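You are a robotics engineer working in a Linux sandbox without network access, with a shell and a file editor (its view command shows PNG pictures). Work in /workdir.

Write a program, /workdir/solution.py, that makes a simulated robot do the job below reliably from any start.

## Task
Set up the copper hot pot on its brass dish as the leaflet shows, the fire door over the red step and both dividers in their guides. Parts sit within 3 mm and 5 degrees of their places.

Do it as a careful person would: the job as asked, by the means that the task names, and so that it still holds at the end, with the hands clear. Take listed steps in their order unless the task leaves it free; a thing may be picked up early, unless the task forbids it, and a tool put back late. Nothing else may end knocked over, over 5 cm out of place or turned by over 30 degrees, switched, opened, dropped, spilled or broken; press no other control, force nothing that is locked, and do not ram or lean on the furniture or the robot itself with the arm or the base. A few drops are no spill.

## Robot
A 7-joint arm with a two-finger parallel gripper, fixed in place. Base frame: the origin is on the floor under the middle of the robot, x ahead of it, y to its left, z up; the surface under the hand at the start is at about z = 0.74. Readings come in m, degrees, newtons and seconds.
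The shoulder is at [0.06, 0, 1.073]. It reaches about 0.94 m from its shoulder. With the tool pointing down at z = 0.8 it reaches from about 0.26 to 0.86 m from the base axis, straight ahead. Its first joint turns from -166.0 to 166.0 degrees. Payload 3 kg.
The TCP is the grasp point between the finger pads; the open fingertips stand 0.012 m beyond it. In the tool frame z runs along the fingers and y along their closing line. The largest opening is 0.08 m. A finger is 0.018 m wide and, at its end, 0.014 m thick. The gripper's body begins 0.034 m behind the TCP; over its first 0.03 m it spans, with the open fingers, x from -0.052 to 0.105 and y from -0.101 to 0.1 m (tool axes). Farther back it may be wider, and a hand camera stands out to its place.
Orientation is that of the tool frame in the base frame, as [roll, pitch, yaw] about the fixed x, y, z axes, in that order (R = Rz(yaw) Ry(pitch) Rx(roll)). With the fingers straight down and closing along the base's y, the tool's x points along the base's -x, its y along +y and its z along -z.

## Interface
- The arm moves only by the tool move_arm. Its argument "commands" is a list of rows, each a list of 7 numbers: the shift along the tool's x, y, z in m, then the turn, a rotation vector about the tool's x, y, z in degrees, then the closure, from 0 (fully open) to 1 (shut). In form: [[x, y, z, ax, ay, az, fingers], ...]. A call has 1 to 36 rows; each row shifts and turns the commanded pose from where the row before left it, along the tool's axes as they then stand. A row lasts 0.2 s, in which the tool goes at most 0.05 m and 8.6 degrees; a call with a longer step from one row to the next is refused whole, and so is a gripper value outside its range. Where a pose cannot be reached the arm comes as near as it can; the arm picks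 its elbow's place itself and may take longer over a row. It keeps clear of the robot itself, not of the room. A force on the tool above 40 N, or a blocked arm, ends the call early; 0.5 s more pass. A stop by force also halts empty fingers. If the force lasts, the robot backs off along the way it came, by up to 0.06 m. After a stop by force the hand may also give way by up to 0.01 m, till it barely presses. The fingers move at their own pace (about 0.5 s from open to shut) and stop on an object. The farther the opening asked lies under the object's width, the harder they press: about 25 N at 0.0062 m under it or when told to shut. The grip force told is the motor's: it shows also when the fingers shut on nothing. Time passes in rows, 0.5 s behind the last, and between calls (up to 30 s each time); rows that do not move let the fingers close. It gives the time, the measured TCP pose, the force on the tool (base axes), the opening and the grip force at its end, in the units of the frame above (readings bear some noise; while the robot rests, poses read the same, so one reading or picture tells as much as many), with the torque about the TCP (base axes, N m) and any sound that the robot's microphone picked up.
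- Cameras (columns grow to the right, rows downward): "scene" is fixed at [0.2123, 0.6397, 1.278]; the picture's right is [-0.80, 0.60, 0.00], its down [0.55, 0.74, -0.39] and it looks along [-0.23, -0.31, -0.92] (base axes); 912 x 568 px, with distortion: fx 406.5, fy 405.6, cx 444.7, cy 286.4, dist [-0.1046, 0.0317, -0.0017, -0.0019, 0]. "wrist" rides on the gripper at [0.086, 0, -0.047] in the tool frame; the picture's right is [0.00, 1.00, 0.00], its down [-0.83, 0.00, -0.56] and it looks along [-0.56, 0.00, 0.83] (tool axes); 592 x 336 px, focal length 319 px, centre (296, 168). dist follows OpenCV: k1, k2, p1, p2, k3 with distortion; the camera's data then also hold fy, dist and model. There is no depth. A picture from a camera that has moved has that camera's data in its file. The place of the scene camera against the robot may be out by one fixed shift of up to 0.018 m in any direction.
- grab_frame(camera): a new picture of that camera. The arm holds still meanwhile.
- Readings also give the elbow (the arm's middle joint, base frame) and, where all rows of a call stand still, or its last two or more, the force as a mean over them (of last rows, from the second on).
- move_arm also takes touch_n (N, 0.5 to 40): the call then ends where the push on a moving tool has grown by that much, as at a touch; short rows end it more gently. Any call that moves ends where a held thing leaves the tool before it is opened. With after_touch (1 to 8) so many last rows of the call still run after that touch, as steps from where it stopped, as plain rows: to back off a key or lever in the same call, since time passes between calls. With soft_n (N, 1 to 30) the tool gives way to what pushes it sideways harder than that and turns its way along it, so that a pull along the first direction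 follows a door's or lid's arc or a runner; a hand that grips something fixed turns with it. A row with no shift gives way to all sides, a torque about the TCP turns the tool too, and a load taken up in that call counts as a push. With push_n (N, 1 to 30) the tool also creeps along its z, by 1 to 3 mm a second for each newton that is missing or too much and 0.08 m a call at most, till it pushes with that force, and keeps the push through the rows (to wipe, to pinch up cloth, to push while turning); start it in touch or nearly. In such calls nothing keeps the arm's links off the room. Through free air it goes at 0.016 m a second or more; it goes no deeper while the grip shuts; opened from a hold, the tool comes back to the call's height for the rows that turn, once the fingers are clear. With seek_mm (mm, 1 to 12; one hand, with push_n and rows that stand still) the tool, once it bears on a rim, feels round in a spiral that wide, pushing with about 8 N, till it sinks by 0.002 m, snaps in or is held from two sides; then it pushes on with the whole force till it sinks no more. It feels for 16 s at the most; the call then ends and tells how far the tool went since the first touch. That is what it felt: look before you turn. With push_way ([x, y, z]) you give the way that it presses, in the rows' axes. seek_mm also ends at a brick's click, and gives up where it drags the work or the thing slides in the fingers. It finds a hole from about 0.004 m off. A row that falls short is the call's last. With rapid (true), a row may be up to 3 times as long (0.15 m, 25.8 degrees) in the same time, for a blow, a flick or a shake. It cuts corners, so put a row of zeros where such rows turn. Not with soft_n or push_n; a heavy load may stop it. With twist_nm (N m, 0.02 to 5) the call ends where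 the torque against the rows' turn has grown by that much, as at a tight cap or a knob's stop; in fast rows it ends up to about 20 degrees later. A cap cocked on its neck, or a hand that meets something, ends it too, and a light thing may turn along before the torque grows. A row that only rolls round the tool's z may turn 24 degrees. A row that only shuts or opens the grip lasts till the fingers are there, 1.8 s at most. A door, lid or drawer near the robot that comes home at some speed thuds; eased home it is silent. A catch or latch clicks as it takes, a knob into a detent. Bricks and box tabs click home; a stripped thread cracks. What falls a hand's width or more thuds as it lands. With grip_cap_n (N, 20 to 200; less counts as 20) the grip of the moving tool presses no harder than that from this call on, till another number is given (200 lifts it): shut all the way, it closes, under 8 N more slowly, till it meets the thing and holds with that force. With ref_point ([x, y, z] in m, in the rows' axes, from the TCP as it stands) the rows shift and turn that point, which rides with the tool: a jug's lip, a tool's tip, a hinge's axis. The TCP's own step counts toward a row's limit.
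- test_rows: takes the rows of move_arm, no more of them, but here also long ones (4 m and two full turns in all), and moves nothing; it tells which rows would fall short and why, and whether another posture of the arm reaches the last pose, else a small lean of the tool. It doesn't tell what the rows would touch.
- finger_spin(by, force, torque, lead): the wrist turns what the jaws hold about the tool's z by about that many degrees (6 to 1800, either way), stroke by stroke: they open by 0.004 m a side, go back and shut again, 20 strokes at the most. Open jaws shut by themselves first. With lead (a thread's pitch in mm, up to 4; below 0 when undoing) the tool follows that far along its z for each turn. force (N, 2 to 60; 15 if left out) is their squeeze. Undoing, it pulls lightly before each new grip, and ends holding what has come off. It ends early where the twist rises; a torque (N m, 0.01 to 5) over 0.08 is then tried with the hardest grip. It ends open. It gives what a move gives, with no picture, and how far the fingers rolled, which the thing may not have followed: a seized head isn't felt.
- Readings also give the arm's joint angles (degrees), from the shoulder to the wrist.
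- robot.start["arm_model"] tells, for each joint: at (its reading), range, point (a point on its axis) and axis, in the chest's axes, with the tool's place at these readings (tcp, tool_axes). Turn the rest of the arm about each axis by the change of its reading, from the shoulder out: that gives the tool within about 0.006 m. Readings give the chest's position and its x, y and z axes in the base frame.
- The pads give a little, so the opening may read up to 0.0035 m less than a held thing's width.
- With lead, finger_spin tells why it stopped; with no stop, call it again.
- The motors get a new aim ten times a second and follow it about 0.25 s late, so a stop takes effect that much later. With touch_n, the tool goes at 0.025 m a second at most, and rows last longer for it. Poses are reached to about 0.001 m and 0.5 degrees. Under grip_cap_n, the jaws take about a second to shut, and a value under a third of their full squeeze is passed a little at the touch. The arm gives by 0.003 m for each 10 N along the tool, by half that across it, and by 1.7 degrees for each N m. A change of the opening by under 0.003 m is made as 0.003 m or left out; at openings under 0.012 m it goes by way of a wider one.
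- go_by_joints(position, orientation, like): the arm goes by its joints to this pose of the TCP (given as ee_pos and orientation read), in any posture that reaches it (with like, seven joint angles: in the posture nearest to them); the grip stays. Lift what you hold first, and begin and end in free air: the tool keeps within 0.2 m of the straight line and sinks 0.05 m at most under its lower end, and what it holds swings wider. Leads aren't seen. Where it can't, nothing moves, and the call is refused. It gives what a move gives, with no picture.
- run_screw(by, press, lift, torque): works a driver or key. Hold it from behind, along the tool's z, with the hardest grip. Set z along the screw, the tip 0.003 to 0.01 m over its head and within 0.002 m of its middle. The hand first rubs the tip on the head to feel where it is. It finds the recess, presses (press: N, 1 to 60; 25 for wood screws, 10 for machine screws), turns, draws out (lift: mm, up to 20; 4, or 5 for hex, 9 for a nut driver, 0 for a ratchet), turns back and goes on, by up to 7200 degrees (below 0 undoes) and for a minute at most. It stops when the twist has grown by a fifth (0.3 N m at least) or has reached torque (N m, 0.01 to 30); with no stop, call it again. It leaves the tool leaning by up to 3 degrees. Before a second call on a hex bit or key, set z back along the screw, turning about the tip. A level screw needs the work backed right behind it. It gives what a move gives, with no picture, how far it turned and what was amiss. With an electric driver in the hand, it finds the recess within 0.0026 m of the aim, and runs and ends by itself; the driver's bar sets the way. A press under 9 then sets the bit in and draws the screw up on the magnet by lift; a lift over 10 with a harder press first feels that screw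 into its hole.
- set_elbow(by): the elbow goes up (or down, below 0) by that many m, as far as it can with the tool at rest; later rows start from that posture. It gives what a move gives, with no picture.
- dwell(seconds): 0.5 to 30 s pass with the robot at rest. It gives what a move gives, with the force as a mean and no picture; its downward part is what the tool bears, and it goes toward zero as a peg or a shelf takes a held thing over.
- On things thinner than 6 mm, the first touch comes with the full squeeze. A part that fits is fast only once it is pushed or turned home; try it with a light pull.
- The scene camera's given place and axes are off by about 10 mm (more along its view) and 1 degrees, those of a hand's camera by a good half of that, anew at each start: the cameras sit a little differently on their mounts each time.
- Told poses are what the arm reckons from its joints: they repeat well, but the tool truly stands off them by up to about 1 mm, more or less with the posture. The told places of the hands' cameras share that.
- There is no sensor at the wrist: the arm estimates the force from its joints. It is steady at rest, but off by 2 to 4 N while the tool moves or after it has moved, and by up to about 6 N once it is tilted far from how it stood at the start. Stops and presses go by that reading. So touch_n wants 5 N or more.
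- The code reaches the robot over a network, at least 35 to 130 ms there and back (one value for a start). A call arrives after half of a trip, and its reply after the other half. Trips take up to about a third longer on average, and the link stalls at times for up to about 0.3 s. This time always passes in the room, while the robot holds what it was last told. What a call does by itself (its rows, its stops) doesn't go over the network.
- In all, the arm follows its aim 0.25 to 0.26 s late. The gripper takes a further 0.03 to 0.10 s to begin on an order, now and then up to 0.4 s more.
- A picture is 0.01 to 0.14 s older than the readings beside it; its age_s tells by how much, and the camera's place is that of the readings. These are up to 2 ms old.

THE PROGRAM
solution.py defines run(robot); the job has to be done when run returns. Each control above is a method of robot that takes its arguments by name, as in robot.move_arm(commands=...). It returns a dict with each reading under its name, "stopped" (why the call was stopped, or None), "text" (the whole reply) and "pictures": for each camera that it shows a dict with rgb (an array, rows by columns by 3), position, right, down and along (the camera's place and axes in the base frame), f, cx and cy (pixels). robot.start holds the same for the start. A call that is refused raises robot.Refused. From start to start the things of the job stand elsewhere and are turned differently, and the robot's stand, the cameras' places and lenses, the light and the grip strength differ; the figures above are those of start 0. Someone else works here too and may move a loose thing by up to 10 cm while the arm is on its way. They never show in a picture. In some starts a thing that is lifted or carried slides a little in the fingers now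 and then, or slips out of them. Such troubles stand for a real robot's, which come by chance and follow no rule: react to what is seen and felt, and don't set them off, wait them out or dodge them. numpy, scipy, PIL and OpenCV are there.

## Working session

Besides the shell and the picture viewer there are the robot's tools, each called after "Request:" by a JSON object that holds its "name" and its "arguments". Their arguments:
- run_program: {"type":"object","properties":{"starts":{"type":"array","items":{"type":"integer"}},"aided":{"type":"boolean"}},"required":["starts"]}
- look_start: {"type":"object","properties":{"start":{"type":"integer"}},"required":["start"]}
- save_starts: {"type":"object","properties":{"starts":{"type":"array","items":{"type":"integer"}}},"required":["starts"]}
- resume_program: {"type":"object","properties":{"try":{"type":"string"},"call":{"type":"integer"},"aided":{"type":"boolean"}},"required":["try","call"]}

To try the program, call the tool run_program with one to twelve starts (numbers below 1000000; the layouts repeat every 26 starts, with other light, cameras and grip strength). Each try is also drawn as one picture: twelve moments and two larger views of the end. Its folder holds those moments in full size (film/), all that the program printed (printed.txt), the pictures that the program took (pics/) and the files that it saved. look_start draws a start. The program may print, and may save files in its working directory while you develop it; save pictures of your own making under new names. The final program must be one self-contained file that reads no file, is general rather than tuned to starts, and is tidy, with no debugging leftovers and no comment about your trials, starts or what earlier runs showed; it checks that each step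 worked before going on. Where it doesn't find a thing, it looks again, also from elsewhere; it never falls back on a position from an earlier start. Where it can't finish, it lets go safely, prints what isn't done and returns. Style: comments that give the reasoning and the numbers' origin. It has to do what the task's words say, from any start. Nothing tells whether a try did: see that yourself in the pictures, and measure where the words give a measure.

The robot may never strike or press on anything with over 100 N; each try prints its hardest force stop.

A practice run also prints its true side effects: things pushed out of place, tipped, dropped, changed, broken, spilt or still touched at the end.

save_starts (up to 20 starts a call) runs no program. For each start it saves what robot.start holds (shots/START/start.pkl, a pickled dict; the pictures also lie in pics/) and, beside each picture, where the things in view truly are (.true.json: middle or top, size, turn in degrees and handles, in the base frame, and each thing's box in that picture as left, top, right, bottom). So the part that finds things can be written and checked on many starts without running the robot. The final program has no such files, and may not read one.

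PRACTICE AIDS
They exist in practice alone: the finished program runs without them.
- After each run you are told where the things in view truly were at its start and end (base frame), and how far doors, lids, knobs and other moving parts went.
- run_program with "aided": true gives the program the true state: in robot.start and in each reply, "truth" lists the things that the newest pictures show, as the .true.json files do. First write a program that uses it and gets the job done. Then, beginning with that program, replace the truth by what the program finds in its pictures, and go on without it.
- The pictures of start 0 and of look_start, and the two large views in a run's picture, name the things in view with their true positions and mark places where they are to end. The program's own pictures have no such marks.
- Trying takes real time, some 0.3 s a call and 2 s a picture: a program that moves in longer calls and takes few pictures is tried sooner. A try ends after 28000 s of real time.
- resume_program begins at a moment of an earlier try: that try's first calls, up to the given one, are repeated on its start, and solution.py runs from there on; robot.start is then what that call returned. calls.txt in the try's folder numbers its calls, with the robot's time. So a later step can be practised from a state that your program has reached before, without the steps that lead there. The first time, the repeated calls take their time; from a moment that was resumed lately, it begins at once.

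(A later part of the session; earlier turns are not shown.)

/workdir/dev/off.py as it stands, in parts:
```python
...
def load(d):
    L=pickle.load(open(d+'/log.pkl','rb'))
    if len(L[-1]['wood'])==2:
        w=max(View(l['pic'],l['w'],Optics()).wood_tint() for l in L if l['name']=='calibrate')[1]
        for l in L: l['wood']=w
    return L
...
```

```bash
cd /workdir && grep -n "def calibrate" -A 110 solution.py
```

```text
1839:    def calibrate(self):
1840-        """Find the camera's slip on its mount from how the dish looks from all sides."""
1841-        dish = self.table.dish
1842-        views = [self.look(dish.middle, side, distance, pitch) for side, distance, pitch
1843-                 in ((-75, 0.25, 56), (0, 0.28, 42), (10, 0.2, 56), (90, 0.24, 72), (170, 0.25, 56))]
1844-        self.optics.wood = max(view.wood_tint() for view in views)[1]
1845-        firsts = [search(DISH, [view], [dish.pose], cloud(0.03, 0.003, 0.018), 0.003, LEVEL).pose
1846-                  for view in views]
1847-        firsts = [best_yaw(DISH, pose, [view]) for pose, view in zip(firsts, views)]
1848-        pose = refine(DISH, upright(firsts[0].p, firsts[0].yaw), views, (0.03, 0.03, 0.03, 1e-3, 1e-3, 20),
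1849-                      reaches=(2, 4, 3, 2, 1.5, 1.5, 1.5), firsts=firsts)
1850-        if min(Match(DISH, pose, [view]).edges for view in views) < 0.45:
1851-            self.optics.slip = Pose()
1852-            raise Trouble('its pictures do not agree')
1853-        dish.pose, dish.placed = pose, True
1854-        self.table.board = pose * DISH_ON_BOARD.inverse()
1855-
1856-    def overview(self, side):
1857-        """Three pictures that together show the whole board and the table round it."""
1858-        board = self.table.board
1859-        end = np.copysign(0.26, board.local(self.arm.tool.p)[0])   # the nearer end comes first
1860-        return [self.look(board([x, -0.065, 0.03]), side, 0.38, 62) for x in (end, 0, -end)]
1861-
1862-    def survey(self, views):
1863-        """Find the parts, the big ones first."""
1864-        for part in sorted(self.table.parts, key=lambda p: -p.shape.radius):
1865-            part.pose = part.pose or self.finder.spot(part, views)[0]
1866-
1867-    def get_bearings(self):
1868-        """Find the dish, the camera's slip, the board's outline and all the parts."""
1869-        table = self.table
1870-        self.find_dish()
1871-        self.calibrate()
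1872-        views = self.overview(0)
1873-        starts = [table.board * upright((0, 0, 0), a) for a in (0, -2, 2, -5, 5)]
1874-        table.board = search(BOARD, views, starts, cloud(0.11, 0.004), 0.004, FLAT).pose
1875-        table.racks = [table.board * rack for rack in RACKS]
1876-        self.finder.notice(views)
1877-        self.survey(views)
1878-        return True
1879-
1880-    def seek(self, part):
1881-        """Search for a missing part: round its last place first, then on the whole table."""
1882-        finder, pose, worth = self.finder, None, 0
1883-        # Each new search looks from other sides.
1884-        aside = (0, 70, -45, 130)[part.searches % 4]
1885-        part.searches += 1
1886-        if part.last is not None:
1887-            views = [self.look(part.last, aside + side, 0.33, 62) for side in (25, -25)]
1888-            finder.notice(views)
1889-            pose, worth = finder.spot(part, views, part.last)
1890-        for side in (0, 50, -50):
1891-            if worth > SURE or (pose and side):
1892-                break
1893-            views = self.overview(side)
1894-            finder.notice(views)
1895-            pose, worth = max((pose, worth), finder.spot(part, views), key=lambda find: find[1])
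1896-        part.pose = pose
1897-
1898-    def locate(self, part):
1899-        """Measure a part closely from two sides, and give the pictures."""
1900-        for sides in ((55, -55), (100, -10), (140, 30)):
1901-            if not part.pose:
1902-                self.seek(part)
1903-            if not part.pose:
1904-                raise Trouble('it is nowhere to be seen')
1905-            views = [self.look(part.middle, side, 0.15 + part.shape.radius) for side in sides]
1906-            match = self.finder.measure(part, views)
1907-            # Each picture must show it there, or it was moved between them.
1908-            if match.believable and min(Match(part.shape, match.pose, [v]).edges for v in views) > 0.3:
1909-                part.pose, part.last, part.searches = match.pose, None, 0
1910-                if part.shape is DIVIDER:
1911-                    self.finder.settle(part)
1912-                return views
1913-            part.misses.append(part.middle)
1914-            part.lose()
1915-        raise Trouble('its pictures do not agree')
1916-
1917-    def check_others(self, part, views):
1918-        """Stop the step if these pictures show that another part has been moved."""
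1919-        known = [p for p in self.table.parts if p.pose]
1920-        self.finder.notice(views, but=part)
1921-        if not all(p.pose for p in known):
1922-            raise Trouble('things round it have changed')
1923-
1924-    # ------------------------------------------------------------ handling
1925-
1926-    def approach(self, part, grip, run, views):
1927-        """Bring the fingers to 45 mm from the grip, or to the start of their run, and take a last look."""
1928-        shape, tool = part.shape, part.pose * grip.tool
1929-        self.arm.opening = grip.opening
1930-        for _ in range(2):
1931-            self.travel(drawn_in(tool.shifted(-max(run, 0.045) * tool.axis)))
1932-            if not self.arm.tangled:
1933-                break
1934-        view = self.picture()
1935-        self.check_others(part, [view])
1936-        self.finder.aim(views + [view], part)
1937-        again = Match(shape, refine(shape, part.pose, [view], (0.003, 0.003, 0.001, 1, 1, 1)), [view])
1938-        faint = again.edges < (0.5 if again.colour < 0.35 else 0.3)
1939-        # With under 30 edge points in sight it is hidden, and the picture tells nothing.
1940-        if again.count >= 30 and (faint or np.linalg.norm(again.pose.p - part.pose.p) > 0.003):
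1941-            part.lose()
1942-            raise Trouble('it is no longer where it was')
1943-        part.pose = refine(shape, part.pose, views + [view], reaches=(2, 1.5, 1.5))
1944-        if shape is DIVIDER:
1945-            self.finder.settle(part)
1946-
1947-    def take(self, part, grip):
1948-        """Close the fingers on the part with this grip."""
1949-        arm, tool = self.arm, part.pose * grip.tool
```

```bash
cd /workdir && ls runs | tail -12 && time python3 dev/cal1.py 056_start1082 2>&1 | tail -20; ls runs/056_start1082; cat runs/056_start1082/printed.txt | head -80
```

```text
054_start1070
055_start1071
056_start1075
056_start1076
056_start1077
056_start1078
056_start1079
056_start1080
056_start1081
056_start1082
056_start1083
056_start1084
[490.6 542.6 744.4] [2]
first [490.8 533.2 744.3] -48.0 0.4 e0.75
first [488.1 544.2 746.5] -46.0 0.3 e0.73
first [485.1 543.7 744.1] -44.0 0.3 e0.74
first [476.2 538.3 742.2] -44.0 0.5 e0.79
first [476.3 529.1 744.7] -44.0 0.5 e0.71
[482.2 535.6 751.3] -44.9 [ -2.8  -1.5 -10.7] [0.4 0.2 0.1] [np.float64(0.74), np.float64(0.74), np.float64(0.74), np.float64(0.77), np.float64(0.68)]
    [array([ 0.2,  0.1, -0. ]), array([ 0.2,  0.1, -0.2]), array([ 0. , -0. ,  0.1]), array([-0.1, -0.1,  0.1]), array([-0.1,  0.3,  0.3])] [np.float64(0.76), np.float64(0.74), np.float64(0.74), np.float64(0.78), np.float64(0.71)]
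[482.2 535.6 751.3] -45.0 [ -2.8  -1.5 -10.7] [0.4 0.2 0.1] [np.float64(0.74), np.float64(0.74), np.float64(0.74), np.float64(0.77), np.float64(0.68)]
    [array([ 0.2,  0.1, -0. ]), array([ 0.2,  0. , -0.2]), array([ 0. , -0. ,  0.1]), array([-0.1, -0.1,  0.1]), array([-0.1,  0.3,  0.3])] [np.float64(0.76), np.float64(0.75), np.float64(0.74), np.float64(0.78), np.float64(0.71)]
[482.2 535.6 751.3] -45.0 [ -2.8  -1.5 -10.7] [0.4 0.2 0.1] [np.float64(0.74), np.float64(0.74), np.float64(0.74), np.float64(0.77), np.float64(0.67)]
    [array([ 0.2,  0.1, -0. ]), array([ 0.2,  0. , -0.2]), array([ 0. , -0. ,  0.1]), array([-0.1, -0.1,  0.1]), array([-0.1,  0.3,  0.3])] [np.float64(0.76), np.float64(0.75), np.float64(0.74), np.float64(0.78), np.float64(0.71)]
calls.txt
film
film.png
pics
printed.txt
solution.py
The hot pot is set up.
real	0m5.637s
user	0m5.317s
sys	0m0.232s
```

```bash
cd /workdir && cat dev/replay.py; grep -n "def best_yaw" -A 22 solution.py; grep -n "^DISH" -B2 -A 14 solution.py | head -90; grep -n "def refine" -A 75 solution.py
```

```text
# replay: rebuild a job's bearings from a run's own pictures (final builds have no log)
exec(open('/workdir/dev/off.py').read())
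import json
def pics(d):
    F=sorted(glob.glob('/workdir/runs/%s/pics/*_wrist.png'%d),key=lambda f:int(f.split('/')[-1].split('_')[0])); out=[]
    for f in F:
        j=json.load(open(f[:-3]+'json')); j['rgb']=cv2.imread(f)[...,::-1].copy(); j['call']=int(f.split('/')[-1].split('_')[0]); out.append(j)
    return out
def bearings(d):
    P=pics(d); f='/workdir/dev/cache/%s.pkl'%d; j=Job(Fake()); T=j.table
    if not os.path.exists(f):
        n=[1]
        def picture():
            n[0]+=1; return View(P[n[0]-1],.08,j.optics)
        j.picture=picture; j.look=lambda *a: picture(); j.arm.move=lambda *a,**k: None
        j.robot.start=dict(j.robot.start,ee_pos=(View(P[0],.08,j.optics).tool.p).tolist())
        j.get_bearings(); tl=lambda p: p and (p.p,p.R)
        pickle.dump(dict(slip=tl(j.optics.slip),wood=j.optics.wood,board=tl(T.board),parts=[tl(p.pose) for p in T.parts]),open(f,'wb'))
    s=pickle.load(open(f,'rb')); j=Job(Fake()); T=j.table
    j.optics.slip=Pose(*s['slip']); j.optics.wood=s['wood']; T.board=Pose(*s['board']); T.racks=[T.board*r for r in RACKS]
    for p,q in zip(T.parts,s['parts']): p.pose=q and Pose(*q)
    T.dish.placed=True
    return j,P
def seat(j,n):
    for p in j.table.parts[1:n+1]: p.pose=p.place(0); p.placed=True
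652:def best_yaw(shape, pose, views):
653-    """Turn the part about its own axis to where its keys show best."""
654-    poses = [pose * upright((0, 0, 0), a) for a in np.arange(-shape.period / 2, shape.period / 2, 2.0)]
655-    return max(poses, key=lambda p: sum(v.scores(shape, p, np.zeros((1, 3)), 2 * MM, True)[0] for v in views))
656-
657-
658-def best_shift(shape, pose, views, shifts, slack):
659-    scores = sum(view.scores(shape, pose, shifts, slack) for view in views)
660-    return scores.max(), pose.shifted(shifts[scores.argmax()])
661-
662-
663-def search(shape, views, starts, shifts, slack, doubt=FREE, keep=4):
664-    """Try each start at each shift, refine the first and the best few, and give the best Match."""
665-    tried = [best_shift(shape, start, views, shifts, slack) for start in starts]
666-    tried[1:] = sorted(tried[1:], key=lambda t: -t[0])
667-    # A rim has two edges close together, and refining may catch the wrong one of them.
668-    # So a second search on a fine grid looks for a better hold nearby.
669-    fine = lattice(*[np.arange(-4, 5) * 0.8 * MM if d > MM else [0] for d in doubt[:3]])
670-    poses = []
671-    for _, pose in tried[:keep]:
672-        poses.append(refine(shape, pose, views, doubt, keyed=False))
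673-        _, pose = best_shift(shape, pose, views, fine, 0.8 * MM)
674-        poses.append(refine(shape, pose, views, doubt, keyed=False, reaches=(2, 2, 1.5, 1.5)))
273-    fittings=[((13, 37, 13), (x, -115, 12)) for x in (230, 310)])
274-RACKS = [place for _, place in BOARD.fittings]
275:DISH_ON_BOARD = Pose([0, 0.045, BOARD.height])   # a first guess, till the board itself is found
276-
277:DISH = Turned(
278-    'brass dish',
279-    [(0, 0), (73, 0), (85, 12), (85, 14), (82, 14), (72, 4), (50, 4), (50, 10), (49, 12),
280-     (47, 12), (47, 4), (28, 4), (28, 8), (26, 8), (25, 4), (0, 4)],
281-    edges=rings((85, 14), (82, 14), (72, 4), (47, 12), (26, 8)),
282-    skin={'brass': rings((78, 10), (37, 4), (12, 4))},
283-    keys=np.concatenate([
284-        line((-13, -50, 17), (13, -50, 17)), line((-13, -66, 17), (13, -66, 17)),
285-        line((-17, -50, 13), (-17, -66, 13)), line((17, -50, 13), (17, -66, 13))]),
286-    key_skin={'red': np.concatenate([line((-15, y, 16), (15, y, 16)) for y in (-53, -58, -63)])},
287-    period=360, fittings=[((34, 16, 13), (0, -58, 4))])
288-
289-HOLDER = Turned(
290-    'fuel holder',
291-    [(0, 0), (24, 0), (24, 21), (23, 22), (21, 22), (20.5, 20), (20.5, 3), (0, 3)],
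584:def refine(shape, pose, views, doubt=FREE, keyed=True, reaches=(4, 3, 2, 1.5, 1.5), firsts=None):
585-    """Slide the part's edges onto those of the pictures, by Gauss-Newton steps.
586-
587-    doubt holds the pose near its start, and reaches tell how many pixels away each step looks
588-    for edges. With firsts, the poses that fit each view by itself, the camera's slip on its
589-    mount is solved for as well; the data sheet gives 10 mm and 1 degree for that.
590-    """
591-    unknowns = 12 if firsts else 6
592-    spread = np.array([*doubt, 0.01, 0.01, 0.01, 1, 1, 1])[:unknowns]
593-    spread = spread * np.tile([1, 1, 1, *np.radians([1, 1, 1])], 2)[:unknowns]
594-    moved = np.zeros(unknowns)
595-    for i, reach in enumerate(reaches):
596-        normal, right = np.diag(spread ** -2), -moved / spread ** 2
597-        pivot = pose(shape.middle)
598-        for k, view in enumerate(views):
599-            points, pixels, normals = view.trace(shape, firsts[k] if firsts and i == 0 else pose, keyed)
600-            if len(points) == 0:
601-                continue
602-            offsets, clear = view.nearest_edges(pixels, normals, reach)
603-            # Edges far off their fellows are another thing's: Cauchy weights. Neighbouring
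604-            # points share their errors, so each counts as good to 1.5 pixels only.
605-            weights = clear / (1 + (offsets / (reach / 3)) ** 2) / 1.5 ** 2
606-            camera, world = view.camera, pose(points)
607-            offsets = offsets + ((pixels - view.project(world)) * normals).sum(axis=1)
608-            q = camera.local(world)
609-            depth = np.maximum(q[:, 2:], 0.01)
610-            pull = np.hstack([normals, -(normals * q[:, :2] / depth).sum(1, keepdims=True)]) * view.f / depth
611-            push = pull @ camera.R.T
612-            rows = np.hstack([push, np.cross(world - pivot, push), -pull, -np.cross(q, pull)])[:, :unknowns]
613-            normal += rows.T @ (rows * weights[:, None])
614-            right += rows.T @ (offsets * weights)
615-        change = np.linalg.solve(normal, right)
616-        moved += change
617-        pose = pose.turned(Rotation.from_rotvec(change[3:6]).as_matrix(), pivot).shifted(change[:3])
618-        if firsts:
619-            views[0].optics.slip *= Pose(change[6:9], Rotation.from_rotvec(change[9:]).as_matrix())
620-    return pose
621-
622-
623-class Match:
624-    """A pose and how well the pictures bear it out.
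625-
626-    score ranks the poses of one part. edges and colour, from 0 to 1, are the shares of the
627-    part's edges and skin that are found. count is the number of its edge points that are in
628-    the pictures, and seen their share. The fewer edges a match has, the better its colours
629-    must agree for it to be believable.
630-    """
631-
632-    def __init__(self, shape, pose, views, keyed=True):
633-        self.pose, hits, tints, total = pose, [np.empty(0)], [np.empty(0)], 1
634-        for view in views:
635-            _, pixels, normals = view.trace(shape, pose, keyed)
636-            if len(pixels):
637-                offsets, clear = view.nearest_edges(pixels, normals, 1.5)
638-                hits.append((clear * np.exp(-(offsets / 1.0) ** 2))[view.open[view.cells(pixels)]])
639-                total += len(pixels)
640-            for name, patch in view.patches(shape, pose, keyed):
641-                cells = view.cells(view.project(patch))
642-                tints.append(view.colour(name)[cells][view.open[cells]])
643-        hits, tints = np.concatenate(hits), np.concatenate(tints)
644-        self.score = (hits - CHANCE).sum() + TINT * tints.sum()
645-        self.edges = hits.sum() / max(len(hits), 1)
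646-        self.colour = 0.5 + tints.sum() / max(2 * len(tints), 1)
647-        self.count, self.seen = len(hits), len(hits) / total
648-        self.believable = (self.edges > shape.feigned and self.colour > max(0.3, 1.4 - 2 * self.edges)
649-                           and self.seen > 0.15 and len(tints) >= 8)
650-
651-
652-def best_yaw(shape, pose, views):
653-    """Turn the part about its own axis to where its keys show best."""
654-    poses = [pose * upright((0, 0, 0), a) for a in np.arange(-shape.period / 2, shape.period / 2, 2.0)]
655-    return max(poses, key=lambda p: sum(v.scores(shape, p, np.zeros((1, 3)), 2 * MM, True)[0] for v in views))
656-
657-
658-def best_shift(shape, pose, views, shifts, slack):
659-    scores = sum(view.scores(shape, pose, shifts, slack) for view in views)
```

Request:
{"name": "save_starts", "arguments": {"starts": [1082]}}

```text
shots/1082: start.pkl, pics/000_scene.true.json, pics/000_wrist.true.json
```

```bash
cd /workdir && cat dev/door.py; cat dev/inner.py; cat runs/056_start1082/calls.txt | head -150 | cut -c1-150
```

```text
# door.py run start:x,y,yaw ... : latest front view of the door, and measured offsets of the hidden parts
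exec(open('/workdir/dev/replay.py').read())
ims=[]
for a in sys.argv[3:]:
    s,v=a.split(':'); x,y,yaw=map(float,v.split(',')); d='%s_start%s'%(sys.argv[1],s)
    j,P=bearings(d); T=j.table; D=upright([x,y,.752],yaw)
    V=[View(p,.08,j.optics) for p in P]; door=D([0,-.056,.025]); out=-D.R[:,1]
    ok=[i for i,w in enumerate(V) if i>26 and w.open[w.cells(w.project(door[None]))][0] and unit(w.camera.p-door)@out>.33 and w.camera.local(door)[2]>.05]
    best=sorted(ok,key=lambda i:-(unit(V[i].camera.p-door)@out-.6*np.linalg.norm(V[i].camera.p-door)+.004*i))[:1]
    for i in best:
        c=V[i].project(door); k=3.2*V[i].camera.local(door)[2]/.25
        im=cv2.warpAffine(P[i]['rgb'][...,::-1],np.array([[k,0,200-k*c[0]],[0,k,150-k*c[1]]]),(400,300),flags=cv2.INTER_CUBIC)
        im=np.clip(im*(110/im.mean()),0,255).astype(np.uint8); cv2.putText(im,'%s pic %d/%d'%(s,i,len(P)),(3,14),0,.5,(255,255,255)); ims.append(im)
    def meet(ids):
        M=[np.eye(3)-np.outer(V[i].camera.axis,V[i].camera.axis) for i in ids]
        return np.linalg.lstsq(sum(M),sum(m@V[i].camera.p for m,i in zip(M,ids)),rcond=None)[0]
    o=s+' dish est-true %s'%((T.dish.pose.p-D.p)[:2]*1000)
    for n,p in enumerate(T.parts[1:8],1):
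        p.pose=p.place(0); p.placed=True
        if p.shape is POT: pass
        c=[i for i in range(10,len(V)-1) if V[i].camera.axis@V[i+1].camera.axis<.95 and np.linalg.norm(meet([i,i+1])-p.middle)<.02
           and abs(np.linalg.norm(V[i].camera.p-p.middle)-.15-p.shape.radius)<.05]
        ms=[]
        for i in c:
            j.finder.aim(V[i:i+2],p); m=search(p.shape,V[i:i+2],[p.pose],cloud(5*MM,MM,MM),MM,NEAR)
            if p.shape.keys is not None: m=Match(p.shape,refine(p.shape,best_yaw(p.shape,m.pose,V[i:i+2]),V[i:i+2]),V[i:i+2])
            if m.believable and m.edges>.5: ms.append((i,m))
        if not ms: o+=' | %s ?'%p.name[-6:]; continue
        i,m=ms[-1]; off=m.pose(p.shape.middle)-p.middle
        o+=' | %s#%d %.1fmm'%(p.name[-6:],i,1000*np.linalg.norm(off))+(' %+.1f°'%wrap(m.pose.yaw-T.dish.pose.yaw,p.shape.period) if p.shape.period else '')
    print(o,flush=True)
cv2.imwrite(sys.argv[2],np.hstack(ims))
# inner.py run: for each start, the last close pictures of block, burner, stand and dividers on the dish -> /tmp/a.png
import sys,glob,json,cv2,numpy as np
rows=[]
for d in sorted(glob.glob('/workdir/runs/%s_start*'%sys.argv[1])):
    if len(sys.argv)>2 and d[-4:] not in sys.argv[2:]: continue
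    F=sorted(glob.glob(d+'/pics/*_wrist.json'),key=lambda f:int(f.split('/')[-1].split('_')[0])); J=[json.load(open(f)) for f in F]
    P=np.array([j['position'] for j in J]); A=np.array([j['along'] for j in J])
    def meet(ids):
        M=[np.eye(3)-np.outer(A[i],A[i]) for i in ids]
        return np.linalg.lstsq(sum(M),sum(m@P[i] for m,i in zip(M,ids)),rcond=None)[0]
    dish=min((meet(range(k,k+5)) for k in range(2,7)),key=lambda p:sorted(np.linalg.norm(np.cross(p-P[i],A[i])) for i in range(2,11))[4]); T=[meet([i,i+1]) for i in range(len(F)-1)]
    ok=lambda i: np.linalg.norm(np.cross(T[i]-P[i],A[i]))<.005 and A[i]@A[i+1]<.95
    rad=lambda i: np.linalg.norm((T[i]-dish)[:2])
    def last(z,dz,lo,hi,dist,dd):
        c=[i for i in range(8,len(T)) if ok(i) and abs(T[i][2]-z)<dz and lo<=rad(i)<hi and abs(np.linalg.norm(T[i]-P[i])-dist)<dd]
        return c[-1] if c else None
    s=last(.787,.012,0,.025,.205,.02); v=last(.844,.012,.03,.08,.2,.06)
    ims=[]
    for i in (s,s and s+1,v,v and v+1):
        im=cv2.imread(F[i][:-4]+'png') if i else np.zeros((336,592,3),np.uint8)
        im=cv2.resize(im,None,fx=.6,fy=.6,interpolation=cv2.INTER_AREA); cv2.putText(im,'%s:%s'%(d[-4:],i),(3,14),0,.5,(0,0,255)); ims.append(im)
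    rows.append(np.hstack(ims))
cv2.imwrite('/tmp/a.png',np.vstack(rows))
1 1.0 s move_arm
2 2.8 s move_arm
3 3.0 s grab_frame
4 8.0 s move_arm
5 8.1 s grab_frame
6 11.8 s move_arm
7 11.9 s grab_frame
8 14.0 s move_arm
9 14.2 s grab_frame
10 18.0 s move_arm
11 18.2 s grab_frame
12 22.1 s move_arm
13 22.3 s grab_frame
14 32.4 s move_arm
15 32.5 s grab_frame
16 36.0 s move_arm
17 36.1 s grab_frame
18 39.6 s move_arm
19 39.7 s grab_frame
20 58.6 s move_arm
21 58.7 s grab_frame
22 63.1 s move_arm
23 63.2 s grab_frame
24 66.9 s move_arm
25 67.1 s grab_frame
26 68.5 s move_arm
27 71.4 s move_arm
28 72.9 s move_arm
29 75.4 s move_arm
30 79.1 s move_arm
31 81.1 s move_arm
32 83.4 s move_arm
33 84.4 s move_arm
34 86.5 s move_arm
35 89.0 s move_arm
36 89.1 s grab_frame
37 93.4 s move_arm
38 93.6 s grab_frame
39 99.0 s move_arm
40 99.2 s grab_frame
41 103.5 s move_arm
42 103.6 s grab_frame
43 111.3 s move_arm
44 111.4 s grab_frame
45 112.8 s move_arm
46 115.4 s move_arm
47 117.0 s move_arm
48 119.2 s move_arm
49 122.5 s move_arm
50 123.9 s move_arm
51 128.2 s move_arm
52 129.2 s move_arm
53 131.1 s move_arm
54 133.6 s move_arm
55 133.8 s grab_frame
56 138.1 s move_arm
57 138.2 s grab_frame
58 143.3 s move_arm
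59 143.4 s grab_frame
60 147.7 s move_arm
61 147.9 s grab_frame
62 152.9 s move_arm
63 153.1 s grab_frame
64 154.4 s move_arm
65 157.0 s move_arm
66 158.6 s move_arm
67 160.9 s move_arm
68 163.8 s move_arm
69 165.2 s move_arm
70 170.3 s move_arm
71 171.3 s move_arm
72 173.2 s move_arm
73 175.5 s move_arm
74 175.7 s grab_frame
75 180.0 s move_arm
76 180.1 s grab_frame
77 185.6 s move_arm
78 185.7 s grab_frame
79 189.8 s move_arm
80 190.0 s grab_frame
81 197.7 s move_arm
82 197.9 s grab_frame
83 199.2 s move_arm
84 201.9 s move_arm
85 202.9 s move_arm
86 206.1 s move_arm
87 211.5 s move_arm
88 213.2 s move_arm
89 217.2 s move_arm
90 218.3 s move_arm
91 220.1 s move_arm
92 225.8 s move_arm
93 226.0 s grab_frame
94 230.3 s move_arm
95 230.5 s grab_frame
96 241.2 s move_arm
97 241.3 s grab_frame
98 245.7 s move_arm
99 245.8 s grab_frame
100 252.9 s move_arm
101 253.0 s grab_frame
102 254.6 s move_arm
103 257.2 s move_arm
104 258.8 s move_arm
105 261.1 s move_arm
106 264.6 s move_arm
107 266.4 s move_arm
108 269.8 s move_arm
109 270.7 s move_arm
110 272.6 s move_arm
111 274.6 s move_arm
112 274.8 s grab_frame
113 279.1 s move_arm
114 279.3 s grab_frame
115 289.1 s move_arm
116 289.2 s grab_frame
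117 293.5 s move_arm
118 293.6 s grab_frame
119 298.4 s move_arm
120 298.6 s grab_frame
121 300.0 s move_arm
122 302.7 s move_arm
123 303.5 s move_arm
124 305.8 s move_arm
125 310.3 s move_arm
126 311.9 s move_arm
127 319.8 s move_arm
128 321.2 s move_arm
129 322.3 s move_arm
130 324.2 s move_arm
131 327.6 s move_arm
132 327.8 s grab_frame
133 332.1 s move_arm
134 332.3 s grab_frame
135 337.9 s move_arm
136 338.0 s grab_frame
137 342.3 s move_arm
138 342.5 s grab_frame
139 346.3 s move_arm
140 346.4 s grab_frame
141 347.8 s move_arm
142 350.4 s move_arm
143 351.3 s move_arm
144 353.7 s move_arm
145 358.9 s move_arm
146 360.4 s move_arm
147 368.3 s move_arm
148 370.4 s move_arm
149 371.4 s move_arm
150 373.5 s move_arm
```

```bash
cd /workdir && python3 -c "
import json
for f in ('scene','wrist'):
    t=json.load(open('shots/1082/pics/000_%s.true.json'%f))
    for x in (t if isinstance(t,list) else t.get('things',t)): print(x)
"; cat dev/off.py; sed -n 289,400p solution.py
```

```text
{'name': 'fuel holder', 'centre': [0.245, 0.603, 0.763], 'size': [0.048, 0.048, 0.022], 'yaw': 43.0, 'tilt': 0, 'foot_top_z': [0.752, 0.774], 'box': [398, 416, 426, 445]}
{'name': 'fuel block', 'centre': [0.319, 0.369, 0.759], 'size': [0.037, 0.037, 0.028], 'yaw': 79.0, 'tilt': 23, 'foot_top_z': [0.737, 0.782], 'box': [481, 332, 501, 352]}
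{'name': 'burner ring', 'centre': [0.302, 0.524, 0.765], 'size': [0.056, 0.056, 0.026], 'yaw': 125.0, 'tilt': 0, 'foot_top_z': [0.752, 0.778], 'box': [419, 369, 447, 400]}
{'name': 'fire stand', 'centre': [0.123, 0.662, 0.783], 'size': [0.11, 0.111, 0.062], 'yaw': 103.0, 'tilt': 0, 'foot_top_z': [0.752, 0.814], 'box': [379, 471, 453, 552]}
{'name': 'copper pot', 'centre': [0.333, 0.715, 0.803], 'size': [0.23, 0.194, 0.102], 'yaw': -45.0, 'tilt': 0, 'foot_top_z': [0.752, 0.854], 'box': [272, 358, 387, 484]}
{'name': 'broth divider', 'centre': [0.532, 0.26, 0.774], 'size': [0.003, 0.05, 0.044], 'yaw': -45.0, 'tilt': 0, 'foot_top_z': [0.752, 0.796], 'box': [466, 248, 486, 263]}
{'name': 'broth divider', 'centre': [0.588, 0.204, 0.774], 'size': [0.003, 0.05, 0.044], 'yaw': -45.0, 'tilt': 0, 'foot_top_z': [0.752, 0.796], 'box': [471, 227, 491, 241]}
{'name': 'ring lid', 'centre': [0.682, 0.404, 0.77], 'size': [0.184, 0.184, 0.036], 'yaw': -108.0, 'tilt': 0, 'foot_top_z': [0.752, 0.788], 'box': [363, 222, 432, 273]}
{'name': 'flue pipe', 'centre': [0.513, 0.297, 0.783], 'size': [0.043, 0.043, 0.063], 'yaw': 47.0, 'tilt': 0, 'foot_top_z': [0.752, 0.815], 'box': [458, 249, 477, 277]}
{'name': 'damper cap', 'centre': [0.421, 0.366, 0.766], 'size': [0.042, 0.042, 0.029], 'yaw': 8.0, 'tilt': 0, 'foot_top_z': [0.752, 0.781], 'box': [456, 301, 475, 316]}
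{'name': 'bamboo board', 'centre': [0.45, 0.504, 0.752], 'size': [0.74, 0.34, 0.024], 'yaw': -45.0, 'tilt': 0, 'foot_top_z': [0.74, 0.764], 'box': [251, 212, 502, 537]}
{'name': 'brass dish', 'centre': [0.482, 0.536, 0.76], 'size': [0.17, 0.17, 0.017], 'yaw': -45.0, 'tilt': 0, 'foot_top_z': [0.752, 0.769], 'box': [347, 291, 425, 357]}
{'name': 'fuel holder', 'centre': [0.245, 0.603, 0.763], 'size': [0.048, 0.048, 0.022], 'yaw': 43.0, 'tilt': 0, 'foot_top_z': [0.752, 0.774]}
{'name': 'fuel block', 'centre': [0.319, 0.369, 0.759], 'size': [0.037, 0.037, 0.028], 'yaw': 79.0, 'tilt': 23, 'foot_top_z': [0.737, 0.782]}
{'name': 'burner ring', 'centre': [0.302, 0.524, 0.765], 'size': [0.056, 0.056, 0.026], 'yaw': 125.0, 'tilt': 0, 'foot_top_z': [0.752, 0.778]}
{'name': 'fire stand', 'centre': [0.123, 0.662, 0.783], 'size': [0.11, 0.111, 0.062], 'yaw': 103.0, 'tilt': 0, 'foot_top_z': [0.752, 0.814]}
{'name': 'copper pot', 'centre': [0.333, 0.715, 0.803], 'size': [0.23, 0.194, 0.102], 'yaw': -45.0, 'tilt': 0, 'foot_top_z': [0.752, 0.854]}
{'name': 'broth divider', 'centre': [0.532, 0.26, 0.774], 'size': [0.003, 0.05, 0.044], 'yaw': -45.0, 'tilt': 0, 'foot_top_z': [0.752, 0.796], 'box': [289, 137, 319, 176]}
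{'name': 'broth divider', 'centre': [0.588, 0.204, 0.774], 'size': [0.003, 0.05, 0.044], 'yaw': -45.0, 'tilt': 0, 'foot_top_z': [0.752, 0.796], 'box': [246, 173, 277, 209]}
{'name': 'ring lid', 'centre': [0.682, 0.404, 0.77], 'size': [0.184, 0.184, 0.036], 'yaw': -108.0, 'tilt': 0, 'foot_top_z': [0.752, 0.788], 'box': [334, 184, 452, 269]}
{'name': 'flue pipe', 'centre': [0.513, 0.297, 0.783], 'size': [0.043, 0.043, 0.063], 'yaw': 47.0, 'tilt': 0, 'foot_top_z': [0.752, 0.815], 'box': [316, 123, 354, 174]}
{'name': 'damper cap', 'centre': [0.421, 0.366, 0.766], 'size': [0.042, 0.042, 0.029], 'yaw': 8.0, 'tilt': 0, 'foot_top_z': [0.752, 0.781], 'box': [380, 46, 418, 84]}
{'name': 'bamboo board', 'centre': [0.45, 0.504, 0.752], 'size': [0.74, 0.34, 0.024], 'yaw': -45.0, 'tilt': 0, 'foot_top_z': [0.74, 0.764], 'box': [209, 0, 592, 285]}
{'name': 'brass dish', 'centre': [0.482, 0.536, 0.76], 'size': [0.17, 0.17, 0.017], 'yaw': -45.0, 'tilt': 0, 'foot_top_z': [0.752, 0.769], 'box': [456, 45, 592, 174]}
import pickle,sys,time,glob,os
os.environ['OMP_NUM_THREADS']='1';os.environ['OPENBLAS_NUM_THREADS']='1'
for f in sorted(glob.glob('/workdir/src/[a-z]_*.py')): exec(compile(open(f).read(),f,'exec'))
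cv2.setNumThreads(1)
np.set_printoptions(precision=1,suppress=True,linewidth=200)
SH={s.name:s for s in (DISH,HOLDER,BLOCK,BURNER,STAND,POT,DIVIDER,LID,FLUE,CAP)}
class Fake:
    start=dict(ee_pos=[.4,.4,1],orientation=[180,0,180],grip_width=.08)
def load(d):
    L=pickle.load(open(d+'/log.pkl','rb'))
    if len(L[-1]['wood'])==2:
        w=max(View(l['pic'],l['w'],Optics()).wood_tint() for l in L if l['name']=='calibrate')[1]
        for l in L: l['wood']=w
    return L
def job_at(l,poses=True):
    j=Job(Fake()); j.optics.slip=Pose(*l['slip']); j.optics.wood=l['wood']; j.table.board=Pose(*l['board']); j.parts=j.table.parts; j.dish=j.table.dish
    for p,(n,pose,placed) in zip(j.parts,l['parts']):
        if pose is not None and (poses or p is j.dish): p.pose=Pose(*pose); p.placed=placed
    j.table.racks=[j.table.board*r for r in RACKS]
    if l["load"]: j.load=next(p for p in j.parts if p.name==l['load'][0] and not p.pose); j.grip=Grip(Pose(*l["load"][1:]).inverse(),0.04)
    return j
def view_of(j,l):
    v=View(l['pic'],l['w'],j.optics); v.blockers=[(p.shape,p.pose) for p in j.parts if p.placed]; return v
def truth(ls,name,near):
    c=[t for l in ls for t in l['truth'] if t['name']==name]
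    return min(c,key=lambda t:np.linalg.norm(np.array(t['centre'])-near)) if c else None
def draw(view,items,sc=2,crop=None,keyed=True):
    im=cv2.resize(view.rgb[...,::-1].astype(np.uint8),None,fx=sc,fy=sc,interpolation=cv2.INTER_CUBIC if sc>=1 else cv2.INTER_AREA)
    for shape,pose in items:
        _,px,_=view.trace(shape,pose,keyed)
        for u in px: cv2.circle(im,tuple(int(round(x)) for x in (u+.5)*sc-.5),1 if sc>1.5 else 0,(0,255,0) if view.open[view.cells(u)] else (0,0,255),-1)
    if crop:
        c=(view.project(items[0][1](items[0][0].middle))*sc).astype(int); im=cv2.getRectSubPix(im,(crop,crop),(float(np.clip(c[0],0,im.shape[1])),float(np.clip(c[1],0,im.shape[0]-crop/2))))
    return im
def sheet(ims,cols,f='/tmp/a.png'):
    ims=list(ims)
    while len(ims)%cols: ims.append(ims[0]*0)
    cv2.imwrite(f,np.vstack([np.hstack(ims[i:i+cols]) for i in range(0,len(ims),cols)]))
RUNS=sorted(glob.glob('/workdir/runs/01[12]_start*'))
HOLDER = Turned(
    'fuel holder',
    [(0, 0), (24, 0), (24, 21), (23, 22), (21, 22), (20.5, 20), (20.5, 3), (0, 3)],
    edges=rings((24, 1), (23.8, 21.2), (21, 22), (20.5, 3.4)),
    skin={'steel': rings((22, 22), (14, 3), (14, 0))},
    flips=[180])

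BLOCK = Turned(
    'fuel block',
    [(0, 0), (17, 0), (18.5, 1.5), (18.5, 26.5), (17, 28), (0, 28)],
    edges=rings((18.5, 1.6), (18.5, 26.4)),
    skin={'pink': rings((13, 0), (18.5, 7), (18.5, 21), (13, 28))})

BURNER = Turned(
    'burner ring',
    [(25, 0), (28, 0), (28, 23), (25, 26), (11.5, 26), (11.5, 22), (22, 22), (22, 8), (25, 8)],
    edges=rings((28, 0), (28, 23), (25, 26), (11.5, 26), (25, 0)),
    skin={'black': rings((28, 6), (28, 18), (21, 26), (18, 22))},
    flips=[180])

# The fire door, 46 degrees wide and 41 high, faces -y. The pot's keys go into two
# notches on the x axis, 16 degrees wide and 8 deep. A brass band runs round over the door.
DOOR = [(-113, 0), (-113, 30), (-110, 36), (-102, 40.5), (-90, 41), (-78, 40.5), (-70, 36),
        (-67, 30), (-67, 0)]
STAND = Turned(
    'fire stand',
    [(51.7, 0), (55.3, 0), (55.3, 62), (51.7, 62)],
    edges=rings((51.7, 62), (55.3, 62), (55.5, 47.7), (56, 44), (55.3, 0), (51.7, 0)),
    skin={'copper': rings((55.3, 55), (51.7, 50), (55.3, 14), (51.7, 14))},
    keys=np.concatenate(
        [line(*[polar(r, a, z) for a, z in DOOR]) for r in (51.7, 55.3)]
        + [both_sides(line(*[polar(r, a, z) for a, z in ((-8, 62), (-8, 54), (8, 54), (8, 62))]))
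           for r in (51.7, 55.3)]
        + [both_sides(line(polar(51.7, a, 62), polar(55.3, a, 62))) for a in (-8, 8)]),
    key_skin={'not copper': np.concatenate(
        [arc(r, z, -108, -72) for r in (51.7, 55.3) for z in (8, 20, 32)])},
    period=360, flips=[180])

# The handles lie on the x axis, the guides for the dividers on the y axis.
POT = Turned(
    'copper pot',
    [(47, 0), (50, 0), (50, 8), (72, 8), (83, 20), (88, 61), (97, 61), (97, 64), (86, 64),
     (81, 22), (71, 12), (28, 12), (25, 50), (21, 80), (20.5, 102), (18.3, 102), (18.3, 80),
     (25, 8), (47, 8)],
    edges=rings((97, 64), (86, 64), (20.5, 102), (18.3, 102)),
    skin={'steel': rings((91, 64), (50, 12)), 'copper': rings((21, 90), (24, 60))},
    keys=both_sides(np.concatenate(
        [line((x, -11, 52), (x, 11, 52)) for x in (110, 115)]
        + [line((x, y0, 50), (x, y1, 50)) for x in (-4, 4) for y0, y1 in ((27, 35), (73, 83))])),
    key_skin={'brass': both_sides(line((98, -18, 52), (107, -18, 52), (112.5, -12, 52),
                                       (112.5, 12, 52), (107, 18, 52), (98, 18, 52)))},
    period=180,
    fittings=[((10, 10, 38), (0, y, 12)) for y in (-78, -31, 31, 78)]
    + [((28, 44, 8), (x, 0, 48)) for x in (-102, 102)])

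# The corners at its foot are cut off.
PLATE = [(-17, 0), (17, 0), (25, 8), (25, 42.5), (23.5, 44), (-23.5, 44), (-25, 42.5), (-25, 8), (-17, 0)]
DIVIDER = Plate(
    'broth divider', (3, 50, 44),
    edges=np.concatenate([line(*[(x, y, z) for y, z in PLATE]) for x in (-1.5, 1.5)]),
    skin={'steel': line((0, -24, 44), (0, 24, 44))},
    period=180, feigned=0.46, flips=[90, 180, 270])

LID = Turned(
    'ring lid',
    [(81, 0), (84, 0), (84, 6), (92, 6), (92, 7.5), (26, 27), (26, 36), (22, 36), (22, 24),
     (81, 6)],
    edges=rings((92, 7.5), (62.5, 16.5), (57, 18), (26, 36), (22, 36)),
    skin={'copper': rings((78, 11.7), (42, 22.3))})

FLUE = Turned(
    'flue pipe',
    [(13, 0), (15, 0), (16.5, 2), (16.5, 10), (21.3, 10), (21.3, 14), (19.7, 17), (18.3, 59),
     (20, 60), (20, 63), (16, 63), (16, 20), (13, 10)],
    edges=rings((20, 63), (16, 63), (21.3, 10), (15.5, 0.5), (13, 0)),
    skin={'copper': rings((18.6, 52), (19, 38), (19.5, 24))},
    feigned=0.42, flips=[180])

CAP = Turned(
    'damper cap',
    [(0, 0), (13, 0), (14.5, 2), (14.5, 7), (21, 7), (21, 8.5), (6, 14), (8, 16), (8, 26),
     (5.5, 29), (0, 29)],
    edges=rings((21, 8), (13.5, 0.5), (7.5, 15), (7.7, 26.5), (5.5, 29)),
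    skin={'brass': rings((17, 10), (12, 11.9), (18, 7), (9, 0)), 'dark': rings((8, 21), (3, 29))},
    feigned=0.45)


# ---------------------------------------------------------------- pictures

# The hand camera in the tool frame, from the robot's data sheet.
CAMERA = Pose([0.086, 0, -0.047], np.column_stack(
    [[0, 1, 0], unit(np.array([-0.827, 0, -0.563])), unit(np.array([-0.563, 0, 0.827]))]))
DIRECTIONS = 8   # into so many the directions of edges are sorted
CHANCE = 0.3     # what an edge scores, out of 1, where the picture tells nothing
TINT = 0.4       # the weight of a point's colour against a point's edge: metal mirrors its neighbours


def step(x, low, high):
    """Runs from 0 at low to 1 at high."""
    return np.clip((x - low) / (high - low), 0, 1)


def slopes(image):
    return [cv2.Sobel(image, cv2.CV_32F, *d, scale=0.125) for d in ((1, 0), (0, 1))]


class Optics:
    """What all pictures of the hand camera share: its slip on the mount, and the light."""

    def __init__(self):
        self.slip = Pose()
        self.wood = None   # the board's redness, yellowness and brightness in this light
```

```bash
cd /workdir && sed -n 1947,2140p solution.py
```

```text
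    def take(self, part, grip):
        """Close the fingers on the part with this grip."""
        arm, tool = self.arm, part.pose * grip.tool
        if not arm.run:
            arm.move(tool.shifted(-0.03 * tool.axis), stride=0.01)
        if arm.feel(tool, 0.003, 8) > 0.003:
            raise Trouble('the fingers met something on their way down')
        if part.shape is DIVIDER and abs(part.pose.R[2, 0]) > 0.9999:
            # It lies flat and is only 3 mm thick: the fingertips go on till they feel what it lies on.
            if not arm.reading['stopped']:
                arm.feel(tool.shifted(-0.004 * UP), MM / 2, 6)
            part.pose = part.pose.shifted(UP * (arm.tool.p[2] - tool.p[2] + MM / 2))
        arm.set_fingers(0)
        if not grip.least < arm.width < grip.width + 0.004:
            arm.set_fingers(grip.opening)
            raise Trouble('the fingers did not close on it')
        # Closing centres the part between the pads; along them it stays as it stood.
        hold = grip.tool.inverse()
        hold = hold.shifted((arm.tool.local(part.pose.p) - hold.p) * [1, 0, 1])
        arm.held, self.load, self.grip, part.pose = arm.width, part, Grip(hold.inverse(), grip.width), None
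        # The heavy pot hangs by 30 mm of a tapering chimney; routes allow for only 20 mm of sliding.
        self.sag = 0.01 if part.shape is POT else 0.0

    def lower(self, move):
        """Lower the load by touch to the move's goal.

        Where it meets a rim on its way, it is tried again 1.5 mm to each side, and at last
        where it got deepest. If that is past the rim, it has slid down in the fingers and is home.
        """
        arm, tool = self.arm, move.goal * self.grip.tool
        asides = [np.zeros(3)] + [1.5 * MM * level(move.goal.yaw + a) for a in (0, 180, 90, 270)]
        over, stops = move.entry + 0.004, []
        # On the open board it goes on till it touches. A seat is not pressed, lest the stack shift.
        deepest = move.short if move.entry or move.short else -0.003
        for last in [False] * len(asides) + [True]:
            aside = asides[np.argmin(stops) if last else len(stops)]
            if arm.feel(tool.shifted(aside + max(over, 0.006) * UP), 0.004, 12) < 0.002:
                arm.feel(tool.shifted(aside + deepest * UP), MM, 6)
            stops.append(arm.tool.p[2] - tool.p[2])
            slid = last and stops[-1] < move.entry - 0.003
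            if stops[-1] < move.guided + 0.003 or slid or not move.entry:
                return
            over = max(move.entry, stops[-1]) + 0.004
            arm.move(tool.shifted(aside + over * UP), stride=0.008)
        self.sag = min(stops)
        raise Trouble('it does not go in')

    def deliver(self, move):
        """Carry the load to the move's goal, let go and back away."""
        part, goal = move.part, move.goal
        self.carry(hovering(goal, move.entry) * self.grip.tool)
        self.lower(move)
        self.arm.set_fingers(self.grip.opening)
        self.load = None
        # What is let go on the edge of its foot falls back on it. A leaning divider lies down.
        part.pose = upright([*goal.p[:2], self.table.top], goal.yaw) if 5 < goal.tilt < 50 else goal
        if part.shape is DIVIDER and 0.3 < abs(goal.R[2, 0]) < 0.9:
            part.lose()
        part.seatings += bool(move.entry)
        self.arm.back_off()

    # ------------------------------------------------------------ the steps

    def check_stack(self):
        """After a knock: follow the dish, should it have slid, and doubt the parts in sight on it."""
        dish, stack = self.table.dish, self.table.stack
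        hidden = [other for part in self.table.parts if part.placed or part.knocked for other in part.hides]
        if dish not in hidden:
            match = self.finder.measure(dish, [self.look(dish.middle, side, 0.235) for side in (55, -55)])
            # Two pictures tell its place to 1.5 mm, and its turn to 5 degrees if the step is half hidden.
            if match.believable and (np.linalg.norm((match.pose.p - dish.pose.p)[:2]) > 1.5 * MM
                                     or abs(wrap(match.pose.yaw - dish.pose.yaw)) > 5):
                slide = upright([*match.pose.p[:2], dish.pose.p[2]], match.pose.yaw) * dish.pose.inverse()
                for part in [dish] + stack:
                    part.pose = slide * part.pose
        for part in stack:
            part.placed, part.knocked = part in hidden, part not in hidden

    def make(self, move, views):
        """Carry out a move, if there is one, and tell whether there was."""
        if move:
            move.part.pose = move.start
            move.part.reaches.append(move.start * move.grip.tool)
            self.approach(move.part, move.grip, move.run, views)
            self.arm.run = move.run
            self.take(move.part, move.grip)
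            self.deliver(move)
        return bool(move)

    def make_room(self, part):
        """Take away the loose part that keeps the hand from this one."""
        for other in self.planner.hindrances(part):
            views = self.locate(other)
            if self.make(self.planner.move_away(other, part), views):
                return
        raise Trouble('there is no way to take hold of it')

    def uncover_lid(self, flue, views):
        """Take the flue off again if it has pushed the lid from its place, and tell whether it had."""
        table = self.table
        lid = next(part for part in table.parts if part.shape is LID)
        if not lid.placed:
            return False
        lid.pose = self.finder.follow(lid, views)
        # That is the task's 3 mm, less 0.3 mm for the measuring.
        if lid.seated() or np.linalg.norm((lid.pose.p - table.dish.pose.p)[:2]) < 2.7 * MM:
            return False
        lid.base.pose = self.finder.follow(lid.base, views)
        lid.placed = not self.make(self.planner.own_move(flue, direct=False), views)
        return not lid.placed

    def fit_in(self, part):
        """See whether the part sits in its place. If it does not, bring it there or nearer to that."""
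        table, planner = self.table, self.planner
        for other in table.parts:
            if not other.pose and other is not part and other.searches < 2:
                self.seek(other)
        views = self.locate(part)
        self.check_others(part, views)
        twin = next((p for p in table.twins(part) if not p.placed), None)
        if part.seated():
            part.knocked = False
            part.placed = not (part.shape is FLUE and self.uncover_lid(part, views))
        elif part.knocked:
            # A broad part that lies on the stack hides it, and so is first put aside.
            hides = part.shape.radius > 0.027 and table.over_dish(part.middle, 0)
            if not (hides and self.make(planner.own_move(part, direct=False), views)):
                part.knocked = False
                self.check_stack()
        elif twin and twin.pose.tilt < 20 < part.pose.tilt and not table.over_dish(part.middle, 0):
            # A divider that stands goes first, which frees its rack for one that lies on the board.
            part.pose, twin.pose = twin.pose, part.pose
        elif not self.make(planner.own_move(part), views):
            self.make_room(part)

    def recover(self):
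        """After trouble: get the hand empty and up out of the way."""
        arm, table = self.arm, self.table
        if self.load and table.over_dish(arm.tool.p, self.load.shape.radius + 0.02):
            self.load.knocked = True
        mishaps = Trouble, self.robot.Refused
        if arm.held:
            move = self.planner.standing(self.load, self.grip, table.free_spots(self.load, arm.tool.p))
            with contextlib.suppress(*mishaps):
                if move:
                    self.deliver(move)
        if arm.held:
            # With no better place for it, lower it where it is till it rests on something.
            with contextlib.suppress(*mishaps):
                arm.feel(Pose([*arm.tool.p[:2], table.top], arm.tool.R), 0.003, 8)
                arm.set_fingers(self.grip.opening)
        if self.load:
            self.load.last = np.array([*(arm.tool * self.hold)(self.load.shape.middle)[:2], table.top])
            self.load = None
        with contextlib.suppress(*mishaps):
            arm.back_off()

    def attempt(self, name, step, *arguments):
        """Take a step and tell whether it is done; where it goes wrong, say why and recover."""
        try:
            return step(*arguments)
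        except (Trouble, self.robot.Refused) as trouble:
            print(f'{name}: {trouble}')
            if isinstance(trouble, Bumped) and self.table.stack:
                self.next_part().knocked = True
            self.recover()
            return False

    def next_part(self):
        """The first part that is not in place; but after a knock the stack is gone through from the top."""
        knocked = [p for p in self.table.parts if p.knocked]
        return next(iter(knocked[::-1] + [p for p in self.table.parts if not p.placed]), None)

    def work(self):
        """Work through the leaflet till all is in place, or a part has had all its tries."""
        if not any(self.attempt(DISH.name, self.get_bearings) for _ in range(3)):
            return
        tries = collections.Counter()
        for part in iter(self.next_part, None):
            # A part takes two tries as a rule, one to move it and one to check it, and up to five more
            # for each fall. Four searches have looked for it from all sides.
            tries[part] += 1
            if tries[part] > 20 or part.searches > 4:
                return
            self.attempt(part.name, self.fit_in, part)


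def run(robot):
    job = Job(robot)
    job.work()
    with contextlib.suppress(robot.Refused):
        job.arm.rise()
    left = [part.name for part in job.table.parts if not part.placed]
    print('Not done. Not in place: ' + ', '.join(left) if left else 'The hot pot is set up.')
```

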